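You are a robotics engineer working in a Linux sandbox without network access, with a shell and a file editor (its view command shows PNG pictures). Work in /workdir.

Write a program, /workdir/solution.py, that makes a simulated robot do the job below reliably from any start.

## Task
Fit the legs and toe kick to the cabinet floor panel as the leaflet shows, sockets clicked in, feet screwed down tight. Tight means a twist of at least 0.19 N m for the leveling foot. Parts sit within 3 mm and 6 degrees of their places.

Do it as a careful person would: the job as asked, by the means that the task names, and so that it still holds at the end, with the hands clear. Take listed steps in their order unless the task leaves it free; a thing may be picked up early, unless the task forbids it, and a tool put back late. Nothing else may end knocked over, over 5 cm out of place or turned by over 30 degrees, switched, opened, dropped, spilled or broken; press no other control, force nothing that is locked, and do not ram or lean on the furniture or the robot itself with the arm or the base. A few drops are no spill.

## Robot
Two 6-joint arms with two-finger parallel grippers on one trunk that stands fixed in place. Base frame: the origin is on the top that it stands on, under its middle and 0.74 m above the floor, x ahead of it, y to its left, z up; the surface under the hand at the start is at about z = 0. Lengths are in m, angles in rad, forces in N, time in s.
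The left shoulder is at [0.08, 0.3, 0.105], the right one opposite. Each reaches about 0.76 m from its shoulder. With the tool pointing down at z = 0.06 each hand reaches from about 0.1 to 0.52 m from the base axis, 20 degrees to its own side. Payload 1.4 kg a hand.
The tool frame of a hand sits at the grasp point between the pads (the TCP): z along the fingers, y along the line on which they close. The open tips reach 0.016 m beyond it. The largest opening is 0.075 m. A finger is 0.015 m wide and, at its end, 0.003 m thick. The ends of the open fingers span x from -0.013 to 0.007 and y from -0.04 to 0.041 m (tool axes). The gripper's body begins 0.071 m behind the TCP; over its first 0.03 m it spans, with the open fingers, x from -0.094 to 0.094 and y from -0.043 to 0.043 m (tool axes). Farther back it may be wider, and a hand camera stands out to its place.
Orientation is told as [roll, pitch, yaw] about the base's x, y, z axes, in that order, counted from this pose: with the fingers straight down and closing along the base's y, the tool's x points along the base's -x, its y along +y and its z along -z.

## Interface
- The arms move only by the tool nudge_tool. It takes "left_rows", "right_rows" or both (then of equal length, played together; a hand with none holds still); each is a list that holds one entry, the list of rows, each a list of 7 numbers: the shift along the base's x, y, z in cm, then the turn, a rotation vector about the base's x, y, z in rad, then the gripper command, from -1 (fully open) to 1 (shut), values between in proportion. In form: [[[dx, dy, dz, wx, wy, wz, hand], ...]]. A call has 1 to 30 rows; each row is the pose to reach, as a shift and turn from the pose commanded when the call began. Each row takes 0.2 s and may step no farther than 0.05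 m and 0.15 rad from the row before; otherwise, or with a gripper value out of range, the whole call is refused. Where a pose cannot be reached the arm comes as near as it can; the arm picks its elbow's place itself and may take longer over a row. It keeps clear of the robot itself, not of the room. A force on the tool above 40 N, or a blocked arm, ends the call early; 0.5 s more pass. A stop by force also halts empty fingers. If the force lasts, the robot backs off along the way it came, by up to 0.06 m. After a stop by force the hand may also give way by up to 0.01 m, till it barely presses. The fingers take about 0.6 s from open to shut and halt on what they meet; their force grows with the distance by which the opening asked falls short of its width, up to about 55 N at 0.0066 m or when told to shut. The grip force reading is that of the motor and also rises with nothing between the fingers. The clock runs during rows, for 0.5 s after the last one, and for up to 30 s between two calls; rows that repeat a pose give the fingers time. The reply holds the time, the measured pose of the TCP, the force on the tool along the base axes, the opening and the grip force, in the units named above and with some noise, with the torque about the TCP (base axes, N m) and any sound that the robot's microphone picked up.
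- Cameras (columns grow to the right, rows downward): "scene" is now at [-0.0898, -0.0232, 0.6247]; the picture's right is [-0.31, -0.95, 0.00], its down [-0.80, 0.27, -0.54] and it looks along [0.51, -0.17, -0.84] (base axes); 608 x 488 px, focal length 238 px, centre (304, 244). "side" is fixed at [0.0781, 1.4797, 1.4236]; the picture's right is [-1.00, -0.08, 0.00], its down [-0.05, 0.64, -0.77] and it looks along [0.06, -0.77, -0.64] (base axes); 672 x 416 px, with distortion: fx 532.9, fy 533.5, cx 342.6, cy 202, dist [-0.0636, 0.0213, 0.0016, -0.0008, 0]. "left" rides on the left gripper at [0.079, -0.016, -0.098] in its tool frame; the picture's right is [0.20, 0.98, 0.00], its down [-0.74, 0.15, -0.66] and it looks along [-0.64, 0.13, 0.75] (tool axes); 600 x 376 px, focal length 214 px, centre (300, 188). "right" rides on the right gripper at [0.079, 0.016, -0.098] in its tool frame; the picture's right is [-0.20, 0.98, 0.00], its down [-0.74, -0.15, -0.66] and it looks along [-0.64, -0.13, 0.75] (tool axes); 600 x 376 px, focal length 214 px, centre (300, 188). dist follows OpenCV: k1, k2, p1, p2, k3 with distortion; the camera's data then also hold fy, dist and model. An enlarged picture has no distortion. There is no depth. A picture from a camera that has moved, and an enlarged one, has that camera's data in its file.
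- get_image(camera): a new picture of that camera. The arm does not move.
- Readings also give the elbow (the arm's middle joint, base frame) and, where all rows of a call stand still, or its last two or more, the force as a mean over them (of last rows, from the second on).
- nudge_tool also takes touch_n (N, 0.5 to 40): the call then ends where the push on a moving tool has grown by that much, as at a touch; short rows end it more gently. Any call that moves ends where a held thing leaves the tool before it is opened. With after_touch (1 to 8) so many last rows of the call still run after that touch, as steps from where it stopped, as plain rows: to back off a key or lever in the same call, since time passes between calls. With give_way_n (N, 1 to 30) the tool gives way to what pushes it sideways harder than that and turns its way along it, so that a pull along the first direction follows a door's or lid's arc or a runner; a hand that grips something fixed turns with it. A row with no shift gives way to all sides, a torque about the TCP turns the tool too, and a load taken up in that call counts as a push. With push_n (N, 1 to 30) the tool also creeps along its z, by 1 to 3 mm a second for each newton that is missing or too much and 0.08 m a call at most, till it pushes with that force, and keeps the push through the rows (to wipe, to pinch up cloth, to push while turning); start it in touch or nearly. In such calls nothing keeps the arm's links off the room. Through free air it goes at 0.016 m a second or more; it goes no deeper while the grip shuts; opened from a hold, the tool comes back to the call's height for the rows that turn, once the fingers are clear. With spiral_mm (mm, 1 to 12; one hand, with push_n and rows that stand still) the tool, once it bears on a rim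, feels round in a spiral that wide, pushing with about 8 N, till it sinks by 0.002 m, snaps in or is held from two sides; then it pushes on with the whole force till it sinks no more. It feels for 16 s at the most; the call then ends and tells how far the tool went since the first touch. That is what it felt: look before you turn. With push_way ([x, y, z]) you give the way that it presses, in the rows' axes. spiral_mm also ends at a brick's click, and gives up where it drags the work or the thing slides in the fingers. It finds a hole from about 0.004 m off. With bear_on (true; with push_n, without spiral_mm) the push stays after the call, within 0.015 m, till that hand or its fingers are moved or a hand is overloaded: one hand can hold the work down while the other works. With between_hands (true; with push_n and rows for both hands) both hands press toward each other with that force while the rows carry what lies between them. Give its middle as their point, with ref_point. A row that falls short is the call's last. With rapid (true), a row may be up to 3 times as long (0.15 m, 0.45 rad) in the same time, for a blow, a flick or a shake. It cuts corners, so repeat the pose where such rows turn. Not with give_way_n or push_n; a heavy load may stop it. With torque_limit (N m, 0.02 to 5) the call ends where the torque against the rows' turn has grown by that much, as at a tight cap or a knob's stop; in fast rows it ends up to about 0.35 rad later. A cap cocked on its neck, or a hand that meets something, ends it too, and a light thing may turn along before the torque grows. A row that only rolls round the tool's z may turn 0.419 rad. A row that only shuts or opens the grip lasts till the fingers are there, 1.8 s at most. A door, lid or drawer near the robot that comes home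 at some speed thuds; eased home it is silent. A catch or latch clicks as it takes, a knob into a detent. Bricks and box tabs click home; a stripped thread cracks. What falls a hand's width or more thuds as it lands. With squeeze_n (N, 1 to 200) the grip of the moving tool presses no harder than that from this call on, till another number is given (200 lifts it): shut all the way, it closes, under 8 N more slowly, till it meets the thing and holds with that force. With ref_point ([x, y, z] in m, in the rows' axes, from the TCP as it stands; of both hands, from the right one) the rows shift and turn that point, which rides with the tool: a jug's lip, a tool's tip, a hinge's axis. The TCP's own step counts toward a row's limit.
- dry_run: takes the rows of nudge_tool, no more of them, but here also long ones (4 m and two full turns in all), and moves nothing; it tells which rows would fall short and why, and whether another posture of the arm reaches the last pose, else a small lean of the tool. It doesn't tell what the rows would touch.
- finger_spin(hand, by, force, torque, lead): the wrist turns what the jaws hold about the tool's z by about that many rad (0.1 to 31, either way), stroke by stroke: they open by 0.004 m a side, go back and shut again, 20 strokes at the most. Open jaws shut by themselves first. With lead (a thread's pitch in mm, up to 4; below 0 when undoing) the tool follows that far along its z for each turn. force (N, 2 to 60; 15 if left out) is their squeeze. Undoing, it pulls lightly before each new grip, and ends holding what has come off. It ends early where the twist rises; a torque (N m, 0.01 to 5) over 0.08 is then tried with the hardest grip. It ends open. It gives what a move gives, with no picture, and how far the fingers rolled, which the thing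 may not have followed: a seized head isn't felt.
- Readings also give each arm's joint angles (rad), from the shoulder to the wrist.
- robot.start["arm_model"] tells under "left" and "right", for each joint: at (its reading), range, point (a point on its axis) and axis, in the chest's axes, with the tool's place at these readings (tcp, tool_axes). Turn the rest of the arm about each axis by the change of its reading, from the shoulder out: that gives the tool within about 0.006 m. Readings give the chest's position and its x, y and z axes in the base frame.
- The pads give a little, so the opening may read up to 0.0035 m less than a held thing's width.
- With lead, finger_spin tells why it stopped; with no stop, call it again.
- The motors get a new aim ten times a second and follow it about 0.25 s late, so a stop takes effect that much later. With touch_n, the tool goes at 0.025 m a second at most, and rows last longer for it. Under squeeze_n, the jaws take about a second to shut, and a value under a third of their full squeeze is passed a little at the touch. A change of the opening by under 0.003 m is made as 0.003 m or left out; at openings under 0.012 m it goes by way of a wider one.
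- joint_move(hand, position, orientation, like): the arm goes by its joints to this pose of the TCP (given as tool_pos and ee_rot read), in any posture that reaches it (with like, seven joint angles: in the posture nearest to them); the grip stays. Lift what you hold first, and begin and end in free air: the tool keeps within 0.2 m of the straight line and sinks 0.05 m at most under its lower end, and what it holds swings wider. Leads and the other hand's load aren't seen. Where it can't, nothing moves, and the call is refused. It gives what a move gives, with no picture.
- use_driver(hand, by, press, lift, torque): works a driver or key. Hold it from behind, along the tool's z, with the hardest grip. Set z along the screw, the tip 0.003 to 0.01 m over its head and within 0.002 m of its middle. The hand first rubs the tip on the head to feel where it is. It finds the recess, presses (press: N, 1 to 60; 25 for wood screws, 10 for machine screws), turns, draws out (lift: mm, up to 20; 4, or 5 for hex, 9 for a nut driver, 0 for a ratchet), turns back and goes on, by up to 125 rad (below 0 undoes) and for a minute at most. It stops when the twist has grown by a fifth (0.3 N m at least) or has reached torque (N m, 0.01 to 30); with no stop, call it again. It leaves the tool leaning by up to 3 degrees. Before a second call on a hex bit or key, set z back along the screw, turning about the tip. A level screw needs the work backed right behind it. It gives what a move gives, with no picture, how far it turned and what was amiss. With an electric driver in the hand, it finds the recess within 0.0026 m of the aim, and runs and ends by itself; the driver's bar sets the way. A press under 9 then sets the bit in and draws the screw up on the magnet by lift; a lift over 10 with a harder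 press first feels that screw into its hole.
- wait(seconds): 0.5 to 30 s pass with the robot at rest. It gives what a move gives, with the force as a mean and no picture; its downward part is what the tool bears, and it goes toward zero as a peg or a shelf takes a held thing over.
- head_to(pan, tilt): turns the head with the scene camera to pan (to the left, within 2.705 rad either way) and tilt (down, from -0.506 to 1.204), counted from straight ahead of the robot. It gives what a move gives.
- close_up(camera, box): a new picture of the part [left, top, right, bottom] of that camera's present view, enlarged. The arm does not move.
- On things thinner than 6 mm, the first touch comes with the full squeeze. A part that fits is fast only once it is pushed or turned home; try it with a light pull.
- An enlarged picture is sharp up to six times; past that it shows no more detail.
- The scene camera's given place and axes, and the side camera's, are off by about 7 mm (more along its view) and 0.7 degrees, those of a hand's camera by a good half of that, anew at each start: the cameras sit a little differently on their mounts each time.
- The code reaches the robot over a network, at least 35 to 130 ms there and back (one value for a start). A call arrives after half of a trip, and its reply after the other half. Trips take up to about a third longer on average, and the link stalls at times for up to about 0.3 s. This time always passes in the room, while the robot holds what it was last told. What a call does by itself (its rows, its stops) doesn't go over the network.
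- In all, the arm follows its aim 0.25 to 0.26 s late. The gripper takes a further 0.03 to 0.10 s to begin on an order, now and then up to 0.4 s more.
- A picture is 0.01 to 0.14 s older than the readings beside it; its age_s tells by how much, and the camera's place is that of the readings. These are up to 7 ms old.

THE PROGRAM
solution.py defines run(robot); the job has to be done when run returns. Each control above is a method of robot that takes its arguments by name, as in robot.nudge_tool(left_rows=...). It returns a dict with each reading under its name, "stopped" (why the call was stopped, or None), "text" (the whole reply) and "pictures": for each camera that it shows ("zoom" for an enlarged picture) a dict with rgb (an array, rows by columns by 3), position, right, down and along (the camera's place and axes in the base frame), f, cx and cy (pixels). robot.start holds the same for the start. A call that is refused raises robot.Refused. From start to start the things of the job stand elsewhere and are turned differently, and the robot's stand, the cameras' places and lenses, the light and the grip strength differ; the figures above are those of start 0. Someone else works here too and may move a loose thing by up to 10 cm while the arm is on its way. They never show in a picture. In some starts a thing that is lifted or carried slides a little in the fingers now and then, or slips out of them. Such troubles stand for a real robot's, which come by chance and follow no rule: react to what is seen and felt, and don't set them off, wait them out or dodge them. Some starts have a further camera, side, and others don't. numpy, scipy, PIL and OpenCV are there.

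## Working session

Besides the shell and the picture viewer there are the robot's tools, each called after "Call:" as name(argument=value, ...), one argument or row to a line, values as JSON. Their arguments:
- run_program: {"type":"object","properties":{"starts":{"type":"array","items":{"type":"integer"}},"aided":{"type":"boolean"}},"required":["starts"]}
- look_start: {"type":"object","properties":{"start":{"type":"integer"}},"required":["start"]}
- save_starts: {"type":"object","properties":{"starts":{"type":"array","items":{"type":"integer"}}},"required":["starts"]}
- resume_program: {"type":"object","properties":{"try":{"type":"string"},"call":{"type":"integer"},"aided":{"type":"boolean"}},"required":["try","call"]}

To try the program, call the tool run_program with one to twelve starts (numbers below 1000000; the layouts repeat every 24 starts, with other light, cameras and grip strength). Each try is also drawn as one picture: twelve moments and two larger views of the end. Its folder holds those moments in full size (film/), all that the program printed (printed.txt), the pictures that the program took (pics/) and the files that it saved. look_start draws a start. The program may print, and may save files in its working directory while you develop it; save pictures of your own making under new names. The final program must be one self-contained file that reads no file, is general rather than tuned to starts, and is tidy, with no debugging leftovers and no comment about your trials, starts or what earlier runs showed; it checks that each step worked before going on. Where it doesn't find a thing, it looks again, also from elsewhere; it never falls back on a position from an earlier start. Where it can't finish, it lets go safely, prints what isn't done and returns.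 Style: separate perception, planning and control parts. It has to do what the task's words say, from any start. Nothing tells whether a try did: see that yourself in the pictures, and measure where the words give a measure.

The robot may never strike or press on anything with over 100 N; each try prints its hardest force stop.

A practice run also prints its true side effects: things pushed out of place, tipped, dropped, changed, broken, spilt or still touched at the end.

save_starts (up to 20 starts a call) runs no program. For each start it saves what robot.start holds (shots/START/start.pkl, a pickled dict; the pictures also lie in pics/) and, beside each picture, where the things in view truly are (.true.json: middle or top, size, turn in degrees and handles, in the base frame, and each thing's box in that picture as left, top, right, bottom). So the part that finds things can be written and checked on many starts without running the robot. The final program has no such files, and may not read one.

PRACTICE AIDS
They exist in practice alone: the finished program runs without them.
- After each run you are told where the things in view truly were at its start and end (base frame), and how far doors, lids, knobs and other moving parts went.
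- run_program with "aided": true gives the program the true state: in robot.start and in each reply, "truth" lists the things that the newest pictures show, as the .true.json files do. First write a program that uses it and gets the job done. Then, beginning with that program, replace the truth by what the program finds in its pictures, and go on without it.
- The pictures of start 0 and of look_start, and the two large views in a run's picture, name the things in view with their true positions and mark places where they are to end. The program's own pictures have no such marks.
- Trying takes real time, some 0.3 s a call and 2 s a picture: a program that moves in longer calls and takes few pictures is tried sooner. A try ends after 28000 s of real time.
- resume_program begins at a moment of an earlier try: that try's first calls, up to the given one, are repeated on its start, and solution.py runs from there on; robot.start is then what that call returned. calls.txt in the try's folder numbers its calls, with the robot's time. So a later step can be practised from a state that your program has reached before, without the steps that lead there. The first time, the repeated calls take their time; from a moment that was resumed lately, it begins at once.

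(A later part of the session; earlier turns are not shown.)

```bash
cd /workdir; sb(){ n=$(grep -n "SETBACK $2" runs/$1/out.txt | head -1 | cut -d: -f1); sed -n "$((n-$3)),$((n+$4))p" runs/$1/out.txt | grep -vE "$5" | sed 's/  */ /g' | cut -c1-${6:-200}; echo; }; sb 053_start141 "joint 4" 75 12 "track (le|fl|kick)|try |true|missing" 230; sed -n 1,200p src/65_grips.py
```

```text
[460 1172s] track toe kick board q 0.72 n 91 s 11.4 d 0.21 [ 405 -167 61] True 
[461 1173s] track toe kick board q 0.72 n 90 s 2.0 d 0.21 [ 405 -167 61] True 
[462 1176s] move right t 773.1 tool [ 405.6 -185.9 150.5] lead [-21 -12 0 -2 -35 -4] F [4.3, 0.4, 0.8] T [-0.04, 0.09, -0.06] w 0.0113 
[463 1177s] track toe kick board q 0.77 n 89 s 1.4 d 0.21 [ 406 -167 60] True 
[464 1178s] track toe kick board q 0.79 n 89 s 0.3 d 0.21 [ 406 -167 60] True 
[465 1182s] move right t 777.2 tool [ 405.3 -181.4 136.7] lead [-19 -22 -47 34 -29 -17] F [-1.8, -1.2, -3.1] T [0.0, 0.0, 0.01] w 0.0113 
[465 1182s] at [-0.57 3.56 -6.77 3.58 2.63 5.25]
[465 1182s] at [-0.57 3.56 -6.77 3.58 2.63 5.25]
[465 1182s] at [-0.57 3.56 -6.77 3.58 2.63 5.25]
[466 1185s] move right t 778.6 tool [ 404.5 -182.8 123.6] lead [ 0 1 -77 55 -4 -5] F [5.7, 0.9, 4.0] T [-0.15, 0.12, -0.03] w 0.0113 
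[467 1191s] move right t 780.8 tool [ 404.9 -184. 122.6] lead [ -1 -12 16 -28 -9 -8] F [-3.1, 0.1, 9.2] T [0.05, -0.01, -0.03] w 0.0113 
[468 1194s] move right t 782.0 tool [ 404.9 -183.7 122.9] lead [ -2 43 38 -11 27 -8] F [-5.3, -1.2, 2.7] T [0.13, -0.14, 0.02] w 0.0113 
[469 1197s] move right t 783.0 tool [ 404.3 -182.6 123.2] lead [ -5 20 17 -10 9 -9] F [-1.7, 0.0, 2.4] T [0.11, -0.08, 0.04] w 0.0113 
[469 1197s] pushed 8 [-0.47 2.61 6.78 5.51 -7.74 -2.59] 
[470 1197s] track toe kick board q 0.84 n 89 s 7.1 d 0.21 [ 406 -162 32] True 
[471 1199s] track toe kick board q 0.85 n 88 s 1.8 d 0.21 [ 406 -161 32] True 
[471 1199s] at [ -0.98 7.36 -20.2 46.66 -3.46 -1.28]
[472 1214s] move right t 789.0 tool [ 407. -187.8 122.1] lead [-12 -8 35 -31 -56 -23] F [0.4, -0.6, 4.5] T [0.1, 0.02, -0.17] w 0.0113 
[473 1217s] move right t 790.4 tool [ 406.6 -187.3 122.7] lead [ 2 26 16 8 6 -13] F [6.6, 1.6, 3.9] T [-0.16, 0.15, -0.14] w 0.0113 
[474 1222s] move right t 792.5 tool [ 406.8 -188.6 121.1] lead [ 5 -20 18 -26 -22 -12] F [-1.4, -0.5, 13.1] T [0.04, 0.09, -0.16] w 0.0113 
[475 1225s] move right t 793.8 tool [ 406.8 -187.5 122. ] lead [ 2 53 54 -9 21 -13] F [0.9, -0.4, 6.3] T [-0.05, 0.08, -0.04] w 0.0113 
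[476 1228s] move right t 794.7 tool [ 407.9 -188.8 121.9] lead [ 6 12 29 -11 -3 -12] F [0.6, 0.3, 3.6] T [0.05, 0.02, -0.13] w 0.0113 
[476 1228s] pushed 12 [ 3.54 -4.04 4.52 -7.32 -6.67 -17.98] 
[477 1229s] track toe kick board q 0.83 n 86 s 14.6 d 0.21 [ 408 -170 31] True 
[478 1230s] track toe kick board q 0.85 n 86 s 3.2 d 0.21 [ 408 -169 31] True 
[478 1230s] at [ 1.8 0.66 -21.79 38.67 5.19 -20.66]
[479 1244s] move right t 800.7 tool [ 406.4 -190.7 120.5] lead [-23 -3 18 -20 -65 -35] F [2.2, -0.7, 6.3] T [0.13, 0.06, -0.12] w 0.0113 
[479 1244s] at [ 1. -6.36 -24.43 -15.52 7.83 -19.91]
[480 1247s] move right t 802.1 tool [ 403.6 -192.3 153.9] lead [ 11 1 181 -158 -3 -10] F [-6.3, -1.7, -8.2] T [0.0, -0.09, 0.03] w 0.0113 
[481 1248s] track toe kick board q 0.71 n 80 s 21.6 d 0.21 [ 404 -173 62] True 
[482 1249s] track toe kick board q 0.73 n 79 s 4.8 d 0.21 [ 405 -172 62] True 
[483 1250s] move right t 803.6 tool [ 403.5 -185.6 167.8] lead [-23 -3 49 -43 -18 -7] F [1.4, -0.8, -2.5] T [0.1, 0.06, 0.08] w 0.0113 
[483 1250s] SETBACK joint 4 at its end (1 is at the shoulder) 
[483 1250s] checkpoint 483 []
[483 1250s] SETBACK no hand can do this with the toe kick board 
[483 1250s] checkpoint 483 []
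[483 1250s] SETBACK no hand can do this with the toe kick board 
[483 1250s] checkpoint 483 []
[483 1250s] SETBACK no hand can do this with the toe kick board 
[483 1250s] checkpoint 483 []
[483 1250s] SETBACK no hand can do this with the toe kick board 
[483 1250s] checkpoint 483 []
[483 1250s] SETBACK no hand can do this with the toe kick board 
[483 1250s] checkpoint 483 []
[483 1250s] SETBACK no hand can do this with the toe kick board 



# ======================================================================================
# Planning: grips and hand-overs
# ======================================================================================

GRIP_STEP = 10 * DEG
LEANS = np.arange(-40, 41, 10) * DEG


def jaw_opening(kind):
    return min(MAX_OPENING, kind.width + (0.016 if kind is CLIP else 0.024))


def grips_on(kind):
    """Tool poses in the part's frame, by turn about its axis and by lean, and what each costs in itself."""
    turns = np.array([-90, 90]) * DEG if kind is BOARD else np.arange(0, 2 * np.pi - 1e-6, GRIP_STEP)
    leaning = pose(rot(np.outer(LEANS, Y)) @ TOOL_DOWN) @ shift(*-PAD)
    grips = shift(z=kind.grip_height) @ spin(turns)[:, None] @ leaning
    spheres = hand_spheres(kind.width + 0.004)
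    gaps = (kind.shape.distance(apply(grips, spheres[:, :3])) - spheres[:, 3]).min(axis=-1)
    if kind is CLIP:
        spheres = np.vstack([hand_spheres(opening) for opening in np.linspace(kind.width, jaw_opening(kind), 4)])
        slot = Shape(kind.shape.solids[1:])
        gaps = np.minimum(gaps, (slot.distance(apply(grips, spheres[:, :3])) - spheres[:, 3]).min(axis=-1) - 5 * MM)
    return grips, np.where(gaps > 0, (LEANS / (25 * DEG)) ** 2, np.inf)


GRIPS = {kind: grips_on(kind) for kind in KINDS if kind.width}


def pose_costs(space, tools, rise, committed=False):
    """How awkward it is to come straight down to each of these tool poses; infinite if it can't be done.

    A hand that is committed to its grip may use the reserve that was planned in.
    """
    least_slack, least_gap = (0.02, -4 * MM) if committed else (0.06, 1 * MM)
    flat = tools.reshape(-1, 4, 4)
    postures = space.arm.postures(raised(flat, np.array([[0], [0.5], [1]]) * rise))
    slack = space.arm.chain.slack(postures).min(axis=0)
    refused = remoteness(postures[0], space.refusals)
    costs, reached = np.full(len(flat), np.inf), (slack > least_slack) & (refused > 0.08)
    if reached.any():
        gaps = space.clearances(postures[:, reached].reshape(-1, 6)).reshape(3, reached.sum(), -1).min(axis=0)
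        cramped = np.sum(np.maximum(0, 1 - gaps / 0.02) ** 2, axis=1)
        strained = np.maximum(0, 1 - slack[reached] / 0.45) ** 2 + np.maximum(0, 1 - refused[reached] / 0.4)
        effort = remoteness(postures[2, reached], space.arm.angles)
        costs[reached] = np.where(gaps.min(axis=1) > least_gap, 4 * cramped + 3 * strained + 0.5 * effort, np.inf)
    return costs.reshape(tools.shape[:-2])


def is_hidden(space, tools, point):
    """For each tool pose, whether something stands between the hand's camera and the point."""
    eyes = (tools @ space.arm.mount.value)[..., None, :3, 3]
    line = (point + np.linspace(0.1, 0.8, 12)[:, None] * (eyes - point)).reshape(-1, 12, 3)
    gaps = [space.gap(shape, frame, line, np.zeros(12)) for shape, frame in space.bodies]
    return (np.min(gaps, axis=0) < 4 * MM).reshape(tools.shape[:-2])


def grip_costs(scene, hand, thing, frame, any_turn=False):
    """The cost of each grip on a part at this pose; with any_turn, at the best of the poses that look the same."""
    kind, (grips, _) = thing.kind, GRIPS[thing.kind]
    space = Space(scene, hand, jaw_opening(kind), but=[thing], alone=True)
    costs = pose_costs(space, frame @ grips, kind.rise) + scene.random.uniform(0, scene.whim, grips.shape[:2])
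    if any_turn:
        stride = int(round(kind.period / (2 * np.pi) * len(grips)))
        costs = np.min([np.roll(costs, k, axis=0) for k in range(0, len(grips), stride)], axis=0)
        return costs if thing.spin_known or kind is CLIP else (costs + np.minimum(costs, 20).mean(axis=0)) / 2
    return costs + 2.5 * is_hidden(space, raised(frame @ grips, kind.rise), apply(frame, kind.shape.middle)[0])


class Carry:
    """One hand takes a part with this grip and brings it to the goal: its seat if final, else a stop on the way."""

    def __init__(self, hand, thing, grip, goal, cost, final):
        self.hand, self.thing, self.grip, self.goal, self.cost, self.final = hand, thing, grip, goal, cost, final
        self.tools = [goal @ grip] if thing.held else [thing.frame @ grip, goal @ grip]
        self.pushes = [0] * (len(self.tools) - 1) + [thing.kind.forces[0] if final else 0]


def cheapest(plans):
    return min((plan for plan in plans if plan and np.isfinite(plan.cost)), key=lambda plan: plan.cost, default=None)


def best_grip(kind, costs):
    grips, own = GRIPS[kind]
    return grips.reshape(-1, 4, 4)[np.argmin(costs + own)], np.min(costs + own)


def plan_arrival(scene, hand, thing, grip, goals, final, cost=0.0):
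    """The carry to the handiest of these goals, with any turn that leaves the part looking the same."""
    goals = np.reshape(goals, (-1, 1, 4, 4)) @ spin(np.arange(0, 2 * np.pi - 1e-6, thing.kind.period))
    space = Space(scene, hand, jaw_opening(thing.kind), but=[thing], alone=True)
    costs = pose_costs(space, goals @ grip, thing.kind.rise, committed=thing.held)
    if np.isfinite(costs).any():
        return Carry(hand, thing, grip, goals.reshape(-1, 4, 4)[costs.argmin()], cost, final)
    return None


def plan_carry(scene, hand, thing, goal, final=True):
    if thing.held:
        return plan_arrival(scene, hand, thing, inverse(thing.pose.value), goal, final)
    costs = grip_costs(scene, hand, thing, thing.frame)
    if np.isfinite(costs).any():
        grip, cost = best_grip(thing.kind, costs + grip_costs(scene, hand, thing, goal, any_turn=True))
        return cheapest([plan_arrival(scene, hand, thing, grip, goal, final, cost)])
    return None


def free_spots(scene, thing, hands):
    """Places on the table or the panel where a part can stand clear of all else, the handiest first."""
    spots = np.array(list(itertools.product(np.arange(0.1, 0.5, 0.02), np.arange(-0.5, 0.5, 0.02), [0.0])))
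    on_panel = apply(inverse(scene.panel.frame), spots)
    over = np.all(abs(on_panel[:, :2]) < (0.12 - 0.03, 0.19 - 0.03), axis=1)
    over &= length(on_panel[:, None, :2] - HOLES).min(axis=1) > 0.055
    spots[over, 2] = PANEL_TOP
    bodies = scene.bodies(but=[thing]) + [(MAST, pose())] + [(ARM_BASE, arm.base.value) for arm in scene.arms.values()]
    room = np.min([np.where(over & (shape is PANEL.shape), 1.0, shape.distance(apply(inverse(frame), spots + 0.01 * Z)))
                   for shape, frame in bodies], axis=0)
    reach = np.max([length(spots[:, :2] - scene.arms[hand].chain.base) for hand in hands], axis=0)
    order = np.argsort(np.maximum(reach, 0.3) - np.minimum(room, 0.09))
    return apart([shift(*spot) for spot in spots[order][room[order] > 0.055][:150]], 0.035)


def plan_hand_over(scene, thing, goal):
    """A carry to a stop from which a hand, most often the other one, can take the part on to the goal."""
    own = GRIPS[thing.kind][1]
    takes = {hand: grip_costs(scene, hand, thing, thing.frame) for hand in HANDS}
    gives = {hand: grip_costs(scene, hand, thing, goal, any_turn=True) + own for hand in HANDS}
    options = []
    for first, second in itertools.product(HANDS, HANDS):
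        if np.isinf(takes[first]).all() or np.isinf(gives[second]).all():
            continue
        for spot in free_spots(scene, thing, (first, second))[:4]:
            puts, retakes = (grip_costs(scene, hand, thing, spot) for hand in (first, second))
            for k in range(len(own)):
                onward = (np.roll(retakes, -k, axis=0) + gives[second]).min()
                stop = spot @ spin(2 * np.pi * k / len(own))
                grip, cost = best_grip(thing.kind, takes[first] + np.roll(puts, -k, axis=0))
                both = 3 + max(cost, onward) + 0.3 * min(cost, onward)
                options.append(Carry(first, thing, grip, stop, both, final=False))
    return cheapest(options)


class Drag:
    """Shut fingers reach into a clip's ring with this grip, and slide it along the run to where it has more room."""

    OPENING = 0.012

    def __init__(self, hand, thing, grip, run, cost):
        self.hand, self.thing, self.grip, self.run, self.cost = hand, thing, grip, run, cost
        self.tools, self.pushes = [thing.frame @ grip, shift(*run) @ thing.frame @ grip], [0, 0]


def plan_drag(scene, clip):
    tips = pose(rot(np.outer(LEANS[abs(LEANS) < 25 * DEG], Y)) @ TOOL_DOWN) @ shift(z=-FINGER_TIP)
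    grips = (shift(z=0.011) @ spin(np.arange(0, 360, 20) * DEG)[:, None] @ tips).reshape(-1, 4, 4)
    skin, others, options = apply(clip.frame, clip.shape.skin()), scene.bodies(but=[clip]), []
    for hand, run in itertools.product(HANDS, ring(0.045, 0, 12)):
        swept = skin + np.linspace(0, 1, 5)[:, None, None] * run
        gaps = np.array([shape.distance(apply(inverse(frame), swept)).min(axis=1) for shape, frame in others])
        if np.all(gaps > np.minimum(gaps[:, :1], 0.01) - 1 * MM):
            space, tools = Space(scene, hand, Drag.OPENING, but=[clip], alone=True), clip.frame @ grips
            costs = sum(pose_costs(space, shift(*at) @ tools, CLIP.rise) for at in (0 * run, run))
            costs += 3 * (1 - abs(grips[:, 2, 2])) / 0.06 + 10 * np.sum(np.maximum(0, 1 - gaps[:, -1] / 0.06) ** 2)
            options.append(Drag(hand, clip, grips[costs.argmin()], run, costs.min()))
    return cheapest(options)


def is_hemmed_in(scene, thing):
    costs = [best_grip(thing.kind, grip_costs(scene, hand, thing, thing.frame))[1] for hand in HANDS]
    return min(costs) > 7 + scene.whim


def plan_fitting(scene, things, goal):
    """The best first carry, or drag, for bringing one of these parts to the goal."""
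    if all(thing.kind is CLIP and is_hemmed_in(scene, thing) for thing in things):
        drag = cheapest(plan_drag(scene, thing) for thing in things)
        if drag:
            return drag
    direct = cheapest(plan_carry(scene, hand, thing, goal) for hand in HANDS for thing in things)
    if direct and direct.cost < 11:
        return direct
    nearest = sorted(things, key=lambda thing: length(thing.frame[:3, 3] - goal[:3, 3]))
    hand_overs = filter(None, (plan_hand_over(scene, thing, goal) for thing in nearest if thing.kind is not BOARD))
    return cheapest([direct, next(hand_overs, None)])


def plan_putting_down(scene, hand, thing):
    """A carry that takes a held part, gripped as it is, to a free spot."""
    stops = np.array(free_spots(scene, thing, [hand])[:12])[:, None] @ spin(np.arange(0, thing.kind.period, 20 * DEG))
    return plan_arrival(scene, hand, thing, inverse(thing.pose.value), stops, final=False)


class Strokes:
    """A hand screws a foot down by turning through these grips, again and again."""

    def __init__(self, hand, foot, grips, cost):
        self.hand, self.grip, self.sweep, self.cost = hand, grips[0], (len(grips) - 1) * GRIP_STEP, cost
        self.tools, self.pushes = foot @ grips[[0, len(grips) // 2, -1]], [0, 0, 0]
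```

```bash
cd /workdir; ls; wc -l src/*.py; ls runs | tail -20
```

```text
build.sh
dev
mont.py
pics
runs
shots
show.sh
solution.py
src
src_bak_0
src_bak_1
src_bak_2
src_bak_3
src_bak_4
src_bak_5
src_bak_6
start0
tab.py
   225 src/10_geometry.py
   168 src/20_parts.py
    79 src/30_kinematics.py
   274 src/40_vision.py
   207 src/50_filter.py
   345 src/55_scene.py
   188 src/60_planning.py
   215 src/65_grips.py
   169 src/70_control.py
   178 src/75_joints.py
   424 src/80_job.py
  2472 total
052_start122
052_start125
052_start126
052_start127
052_start128
052_start129
052_start130
052_start131
052_start132
053_start133
053_start134
053_start135
053_start136
053_start137
053_start138
053_start139
053_start140
053_start141
053_start142
053_start144
```

```bash
cd /workdir; cat src/80_job.py
```

```text
# ======================================================================================
# The job
# ======================================================================================

FAILED_RECKONING = (ArithmeticError, LookupError, TypeError, ValueError, cv2.error)


class Seat:
    """Where a part belongs: on the panel at this offset, or at this offset from the part in another seat.

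    It slides in by the depth, of which the lead-in is tried without feeling.
    """

    def __init__(self, kind, offset, depth, under=None, lead_in=7 * MM, clicks=False):
        self.kind, self.offset, self.depth, self.under, self.lead_in = kind, offset, depth, under, lead_in
        self.clicks, self.part, self.unchecked_by, self.done = clicks, None, None, False
        self.guided = X if kind is BOARD else X + Y

    @property
    def on_panel(self):
        return self.offset if self.under is None else self.under.part.pose.value @ self.offset

    def holds(self, off):
        """Whether a part that is off its place by this step counts as fitted.  The board's weight tips it outward."""
        if self.kind is BOARD:
            return np.all(abs(off) < np.r_[np.array([4, 1.4, 6]) * MM, np.array([2, 6, 1.5]) * DEG])
        turned_away = self.kind is CLIP and abs(off[5]) > 3.5 * DEG
        return self.clicks or length(off[:3]) < 2.5 * MM and length(off[3:5]) < 4 * DEG and not turned_away


def leaflet_seats():
    """The seats in the leaflet's order."""
    thread_top = POST_SHOULDER + THREAD_LENGTH
    sockets = [Seat(SOCKET, shift(*hole, PANEL_TOP - SOCKET_SPIGOT), SOCKET_SPIGOT, lead_in=2.5 * MM, clicks=True)
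               for hole in HOLES]
    clips = [Seat(CLIP, shift(*hole, FLANGE_TOP), BARREL, lead_in=2.5 * MM) for hole in HOLES[:2]]
    posts = [Seat(POST, shift(z=SOCKET_FLANGE_TOP), BARREL, socket) for socket in sockets]
    board = Seat(BOARD, shift(HOLES[0][0] + CLIP_SLOT, 0, FLANGE_TOP + CLIP_FLOOR), CLIP_HEIGHT - CLIP_FLOOR)
    feet = [Seat(FOOT, shift(z=thread_top), POST_HEIGHT - thread_top, post) for post in posts]
    return sockets + clips + posts + [board] + feet


class Job:
    def __init__(self, robot):
        self.robot, self.scene, self.seats = robot, Scene(robot.start), leaflet_seats()
        self.arms = {hand: Arm(robot, self.scene, hand) for hand in HANDS}
        self.carry, self.unsearched = None, np.ones(len(CELLS))
        for hand in HANDS:
            view = View(self.scene, hand, robot.start["pictures"][hand])
            view.calibrate_mount()
            view.balance_colours()
        self.picture = view.picture

    # ---- finding things

    def observe(self, arm, subject=None):
        """Takes a wide picture, refits what is known and looks for the rest.  Returns what was seen."""
        scene, view = self.scene, arm.look()
        seen = view.track_all(subject)
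        for thing in seen:
            if thing is scene.panel and 2 <= thing.misses < 5:
                thing.loosen(9 * thing.leeway())
                arm.model.doubt(0.3)
            elif thing.misses >= 2 and not thing.fitted and not thing.held:
                note("FORGET", thing.kind.name, thing.frame[:3, 3])  #DEV
                thing.forget()
        seat = next((seat for seat in self.seats if seat.part is None), None)
        if seat and not self.carry:
            view.find_in_seat(seat.kind, seat.on_panel)
        if scene.missing():
            self.unsearched[view.find_missing()] *= 0.2
        return seen

    def go_to_viewpoint(self, options):
        """Takes a hand to the best of these viewpoints that it can get to, and returns its arm."""
        for _, hand, posture in sorted(options, key=lambda option: -option[0])[:6]:
            arm = self.arms[hand]
            self.scene.viewpoints[hand] = self.scene.viewpoints[hand][-5:] + [posture]
            with contextlib.suppress(Setback):
                self.make_way(arm)
                arm.travel(posture, extra=[(UNSEEN, pose())], opening=None if arm.load else MAX_OPENING)
                return arm
            arm.get_clear()
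        raise Setback("no hand gets to a viewpoint")

    def look_over(self, wanted):
        """Observes with the hand that can see the most of the cells that it is wanted for."""
        options = [viewpoints_on_cells(self.scene, hand, self.picture, cells) for hand, cells in wanted.items()]
        return self.observe(self.go_to_viewpoint(itertools.chain(*options)))

    def look_at_ends(self, board):
        """Only its ends tell where the board is along its length.  Returns whether it was seen."""
        along, seen = np.r_[board.pose.value[:3, 1], 0, 0, 0], []
        board.loosen(np.outer(along, along) * (4 * MM) ** 2)
        for turn in (0, np.pi):
            options = [viewpoints_on_end(self.scene, hand, self.picture, board.frame @ spin(turn)) for hand in HANDS]
            if any(options):
                arm = self.go_to_viewpoint(itertools.chain(*options))
                marks = [shown for thing, shown in self.observe(arm, board).items() if thing.kind in (PANEL, POST)]
                if False in marks and True not in marks:
                    arm.model.doubt(0.5)
                    self.observe(arm, board)
            if any(options) and board.known:
                view = arm.look(zoom_on=apply(board.frame @ spin(turn), BOARD_END.corners))
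                seen.append(view.track_all(board)[board])
        return any(seen)

    def survey(self, enough, tries):
        """Looks over the table from ever new viewpoints till enough() is known."""
        reach = {hand: length(CELLS[:, :2] - self.scene.arms[hand].chain.base) for hand in HANDS}
        shared = np.all([distance < 0.55 for distance in reach.values()], axis=0)
        ahead = np.clip(0.3 + CELLS[:, 0] / 0.15, 0.1, 1) * np.clip((0.75 - abs(CELLS[:, 1])) / 0.3, 0, 1)
        self.unsearched[:] = 1.0
        for _ in range(tries):
            if enough():
                return
            wanted = ahead * (1.0 + shared) * self.unsearched * self.scene.likely_cells()
            while self.scene.glimpses:
                thing, frame = self.scene.glimpses.popitem()
                wanted += 8.0 * (not thing.known) * (abs(thing.shape.distance(apply(inverse(frame), CELLS))) < 0.05)
            self.look_over({hand: wanted * (reach[hand] < 0.6) for hand in HANDS})
            note_scene(self.scene)  #DEV

    def calibrate(self):
        """Finds the panel and has each hand look at it from several sides, which tells the errors of both arms."""
        panel, untaught = self.scene.panel, self.scene.estimate.save()
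        self.survey(lambda: panel.known, 12)
        seen = []
        for hand in 3 * HANDS:
            if panel.known:
                on_panel = PANEL.shape.distance(apply(inverse(panel.frame), CELLS)) < 0.02
                seen.append(self.look_over({hand: 1.0 * on_panel}).get(panel))
        note("calibrated", seen)  #DEV
        self.scene.calibrated = seen.count(True) >= 4 and seen.count(False) <= 1
        if not self.scene.calibrated:
            panel.forget()
            self.scene.estimate.restore(untaught)
            raise Setback("the panel can't be found")

    def take_stock(self):
        """Finds everything before a hand goes low, since what isn't known can't be kept clear of."""
        self.survey(lambda: not self.scene.missing(), 14)
        if self.scene.missing():
            raise Setback(f"the {self.scene.missing()[0].kind.name} can't be found")

    def inspect(self, arm, thing, closely=True):
        """Looks at a part that the hand is about to take."""
        seen = self.observe(arm, thing).get(thing, False)
        if thing.known and (closely or seen is False):
            view = arm.look(zoom_on=apply(thing.frame, thing.kind.shape.corners))
            seen = view.track(thing) or seen
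            if seen and thing.kind in (SOCKET, CLIP):
                view.find_spin(thing)
        if seen is False and not thing.fitted:
            thing.forget()
            raise Setback(f"the {thing.kind.name} is not where it was")
        if thing.kind is CLIP and not thing.spin_known:
            raise Setback(f"the picture doesn't tell how the {thing.kind.name} is turned")

    def look_at_load(self, arm):
        """Refits the held part, which may have slid in the fingers, and what lies below it."""
        thing = arm.load
        thing.loosen(0.12 ** 2 * thing.leeway())
        wide = self.observe(arm, thing)
        corners = apply(thing.frame, thing.shape.corners)
        view = arm.look(zoom_on=np.vstack([corners, corners - 0.03 * Z]))
        if (view.track_all(thing)[thing] or wide[thing]) is False and not view.track(thing, leeway=2.5):
            raise Setback(f"the {thing.kind.name} doesn't sit in the fingers as it did")
        if not thing.spin_known:
            view.find_spin(thing)
        if not thing.spin_known:
            raise Setback(f"the picture doesn't tell how the {thing.kind.name} is turned")
        if wide.get(self.scene.panel) is False:
            raise Setback("the panel is not where it was")

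    # ---- carrying

    def park(self, arm):
        side = np.sign(arm.chain.base[1])
        posture = arm.model.postures(tool_over(arm.model, side * 50 * DEG, 0.2, 0.2, 20 * DEG))
        if length(arm.model.angles - posture) > 0.1:
            arm.travel(posture, extra=[(UNSEEN, pose())])

    def make_way(self, arm):
        self.park(next(other for other in self.arms.values() if other is not arm))

    def vetted(self, kind, planner, *arguments):
        """Plans anew till the robot agrees that it can get to the plan's poses."""
        for _ in range(25):
            plan = planner(self.scene, *arguments)
            if plan is None:
                break
            arm = self.arms[plan.hand]
            if all(arm.can_reach(tool, kind.rise, push) for tool, push in zip(plan.tools, plan.pushes)):
                return plan
        raise DeadEnd(f"no hand can do this with the {kind.name}")

    def pick(self, carry):
        arm, thing, kind = self.arms[carry.hand], carry.thing, carry.thing.kind
        if kind is BOARD and not self.look_at_ends(thing):
            thing.forget()
            raise Setback(f"the {kind.name} is not where it was")
        self.make_way(arm)
        arm.travel(arm.postures(raised(thing.frame @ carry.grip, kind.rise)), opening=jaw_opening(kind))
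        self.inspect(arm, thing)
        carry = self.vetted(kind, plan_carry, carry.hand, thing, carry.goal, carry.final)
        hover = raised(thing.frame @ carry.grip, kind.rise)
        if length(difference(hover, arm.model.frame) * np.repeat([1, 0.05], 3)) > 0.012:
            arm.travel(arm.postures(hover))
        arm.descend(raised(thing.frame @ carry.grip, 0.5 * kind.rise), 0.5 * kind.rise)
        self.inspect(arm, thing, closely=False)
        for _ in range(3):
            miss = arm.descend(thing.frame @ carry.grip, 0.5 * kind.rise)
            note("pick miss", 1e3 * miss, 1e3 * arm.trail)  #DEV
            if length(miss[:2]) < 2 * MM and abs(miss[2]) < 2.2 * MM or miss[2] > 0.01:
                break
        if length(miss[:3]) > 5 * MM:
            raise Setback(f"the fingers don't get round the {kind.name}")
        arm.set_grip(1.0)
        note("gripped", arm.model.opening, kind.width)  #DEV
        if not arm.holds(kind):
            thing.loosen(thing.leeway())
            raise Setback(f"the fingers missed the {kind.name}")
        if thing.in_stand:
            self.scene.empty_stands.append((STANDS[kind], thing.frame))
        thing.put(arm.model, centred(inverse(arm.model.frame) @ thing.frame, kind), np.zeros((6, 6)))
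        thing.loosen(0.35 ** 2 * thing.leeway() + variances([0.4 * MM] * 3, [0.8 * DEG] * 3))
        arm.load, self.carry = thing, carry
        arm.rise(kind.rise + 3 * MM)

    def bring_over(self, arm, goal):
        """Brings the held part over the pose that goal() gives.  Returns the turn with which it is to go there."""
        thing = arm.load
        self.make_way(arm)
        if not thing.spin_known:
            self.look_at_load(arm)
        carry = self.vetted(thing.kind, plan_carry, arm.hand, thing, goal())
        turn = inverse(goal()) @ carry.goal
        arm.travel(arm.postures(raised(carry.goal, thing.kind.rise) @ carry.grip))
        self.look_at_load(arm)
        return turn

    def let_go(self, arm, parent, frame, spread):
        thing = arm.load
        arm.load = self.carry = None
        thing.put(parent, frame, spread)
        arm.set_grip(grip_command(jaw_opening(thing.kind)))
        arm.rise(thing.kind.rise + 3 * MM)

    def set_down(self, arm, stop):
        thing = arm.load
        turn = self.bring_over(arm, lambda: stop)
        arm.descend(raised(stop @ turn, 8 * MM) @ inverse(thing.pose.value))
        arm.descend(raised(stop @ turn, -3 * MM) @ inverse(thing.pose.value), free=False)
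        standing = shift(*thing.frame[:2, 3], stop[2, 3]) @ spin(heading(thing.frame))
        self.let_go(arm, None, standing, lying(1.5 * MM, 2 * DEG))

    def drag(self, plan):
        arm, clip = self.arms[plan.hand], plan.thing
        self.make_way(arm)
        arm.set_grip(grip_command(plan.OPENING))
        arm.travel(arm.postures(raised(plan.tools[0], CLIP.rise)))
        self.inspect(arm, clip)
        tool = pose(plan.tools[0][:3, :3], (clip.frame @ plan.grip)[:3, 3])
        arm.descend(raised(tool, 0.02))
        arm.descend(tool)
        arm.move(shift(*1.25 * plan.run) @ tool, pace=0.005)
        clip.put(None, shift(*plan.run) @ clip.frame, lying(6 * MM, 2 * DEG))
        clip.spin_known = False
        arm.move(shift(*plan.run) @ tool)
        arm.rise(CLIP.rise)
        self.inspect(arm, clip)

    # ---- assembling

    def fetch(self, seat):
        """Gets a part for the seat into a hand that can bring it there."""
        scene = self.scene
        for _ in range(6):
            if self.carry and self.carry.final:
                return
            if self.carry:
                self.set_down(self.arms[self.carry.hand], self.carry.goal)
            self.survey(lambda: scene.panel.known and scene.loose(seat.kind), 14)
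            if not (scene.panel.known and scene.loose(seat.kind)):
                raise Setback(f"the {seat.kind.name if scene.panel.known else 'panel'} can't be found")
            goal = scene.panel.frame @ seat.on_panel
            in_the_way = [thing for thing in scene.loose(seat.kind) if length(thing.frame[:2, 3] - goal[:2, 3]) < 0.045]
            try:
                carry = self.vetted(seat.kind, plan_fitting, in_the_way or scene.loose(seat.kind), goal)
            except DeadEnd:
                for thing in scene.loose(seat.kind):
                    thing.forget()
                raise
            if isinstance(carry, Drag):
                note("DRAG", carry.hand, carry.thing.frame[:3, 3], carry.run, carry.cost, rotvec(carry.tools[0][:3, :3] @ TOOL_DOWN) / DEG)  #DEV
                self.drag(carry)
                continue
            note("CARRY", carry.hand, seat.kind.name, carry.thing.frame[:3, 3], carry.goal[:3, 3], carry.final, carry.cost, rotvec(carry.grip[:3, :3] @ TOOL_DOWN) / DEG)  #DEV
            self.pick(carry)
        raise Setback(f"the {seat.kind.name} gets no nearer to its place")

    def fit(self, seat):
        panel = self.scene.panel
        self.fetch(seat)
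        arm, thing = self.arms[self.carry.hand], self.carry.thing
        self.survey(lambda: panel.known, 14)
        turn = self.bring_over(arm, lambda: panel.frame @ seat.on_panel)
        Joint(arm, seat, turn, lambda: self.look_at_load(arm)).make()
        place, thing.fitted, seat.part, seat.unchecked_by = seat.on_panel @ turn, True, thing, arm
        if thing.kind is BOARD:
            tipped = nudged(place, np.r_[-1 * MM * Z, 3 * DEG * Y])
            self.let_go(arm, panel, tipped, variances(0.7 * MM, 0, 0.7 * MM, 0.2 * DEG, 1.5 * DEG, 0.2 * DEG))
        else:
            self.let_go(arm, panel, place, variances([0.5 * MM] * 3, [0.5 * DEG] * 2, 2 * DEG))

    def check(self, seat):
        """Looks whether a part that was let go sits in its place."""
        arm, thing = seat.unchecked_by, seat.part
        if thing.kind is BOARD:
            self.look_at_ends(thing)
        else:
            self.inspect(arm, thing, closely=thing.kind is CLIP)
        places = seat.on_panel @ spin(np.arange(0, 2 * np.pi - 1e-6, thing.kind.period))
        off = min(difference(thing.pose.value, places), key=lambda step: abs(step[5]))
        note("FITTED", thing.kind.name, 1e3 * off)  #DEV
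        seat.unchecked_by = None
        if not seat.holds(off):
            thing.fitted, seat.part = False, None
            raise Setback(f"the {thing.kind.name} doesn't sit in its place")

    def screw_down(self, seat):
        foot = seat.part
        foot.pose.value = shift(*foot.pose.value[:3, 3])
        strokes = self.vetted(FOOT, plan_strokes, foot)
        arm = self.arms[strokes.hand]
        thread = Thread(arm, foot, strokes)
        self.make_way(arm)
        arm.travel(arm.postures(raised(thread.tools(0.0), 0.02)), opening=thread.GAP)
        self.inspect(arm, foot, closely=False)
        arm.move(thread.tools(0.0))
        thread.tighten()
        arm.rise(0.022)

    def recover(self, put_down):
        """After a setback: gets each hand clear, and looks for a part that it no longer holds."""
        dropped = []
        for arm in self.arms.values():
            if arm.load and not arm.holds(arm.load.kind):
                note("LOST", arm.load.kind.name, arm.model.opening)  #DEV
                dropped.append(arm.load)
                arm.load.forget()
                arm.load = self.carry = None
            if not arm.load and arm.grip > 0.9:
                arm.set_grip(grip_command(arm.model.opening + 0.02))
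            arm.trail = USUAL_TRAIL
            arm.get_clear()
            if arm.load and put_down and arm.load.kind is not BOARD:
                self.carry = self.vetted(arm.load.kind, plan_putting_down, arm.hand, arm.load)
        self.survey(lambda: all(self.scene.blank(thing.kind) is None for thing in dropped), 6)

    def persist(self, step, attempts=10):
        """Tries a step till it works, ever more ready to try it another way.  Returns whether it did."""
        stuck = False
        for attempt in range(attempts):
            try:
                if attempt:
                    self.recover(put_down=stuck or attempt % 3 == 0)
                self.scene.whim = 0.5 * attempt
                checkpoint(self)  #DEV
                step()
                return True
            except (Setback, self.robot.Refused, *FAILED_RECKONING) as setback:
                note("SETBACK", setback, "" if isinstance(setback, Setback) else __import__("traceback").format_exc())  #DEV
                print(f"Setback: {str(setback)[:90]}")
                stuck = isinstance(setback, DeadEnd) and not stuck
        return False

    def complete(self, seat):
        if seat.part is None:
            self.fit(seat)
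        if seat.unchecked_by:
            self.check(seat)
        if seat.kind is FOOT:
            self.screw_down(seat)
        seat.done = True

    def assemble(self):
        if not self.persist(self.calibrate, 4):
            return
        self.persist(self.take_stock, 4)
        for seat in self.seats:
            if not self.persist(lambda: self.complete(seat)):
                return

    def withdraw(self):
        """Puts down what a hand still holds, and takes both hands away."""
        self.recover(put_down=True)
        if self.carry and not self.carry.final:
            self.set_down(self.arms[self.carry.hand], self.carry.goal)
        for arm in self.arms.values():
            self.park(arm)


def centred(frame, kind):
    """The pose in the tool's frame that a part takes when the closing pads square and centre it."""
    if kind is BOARD:
        normal = frame[:3, 0] * np.sign(frame[1, 0])
        turn = np.cross(normal, Y)
    else:
        turn = np.cross(frame[:3, 2], frame[:3, 2] * (1, 0, 1))
    held_at = apply(frame, kind.grip_height * Z)[0] * (1, 0, 1)
    return pose(rot(turn) @ frame[:3, :3], held_at) @ shift(z=-kind.grip_height)


def run(robot):
    robot = Logged(robot)  #DEV
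    job = Job(robot)
    job.assemble()
    job.persist(job.withdraw, 4)
    undone = [seat.kind.name for seat in job.seats if not seat.done]
    print("Not fitted: " + ", ".join(undone) if undone else "All parts are fitted and the feet are tight.")
```

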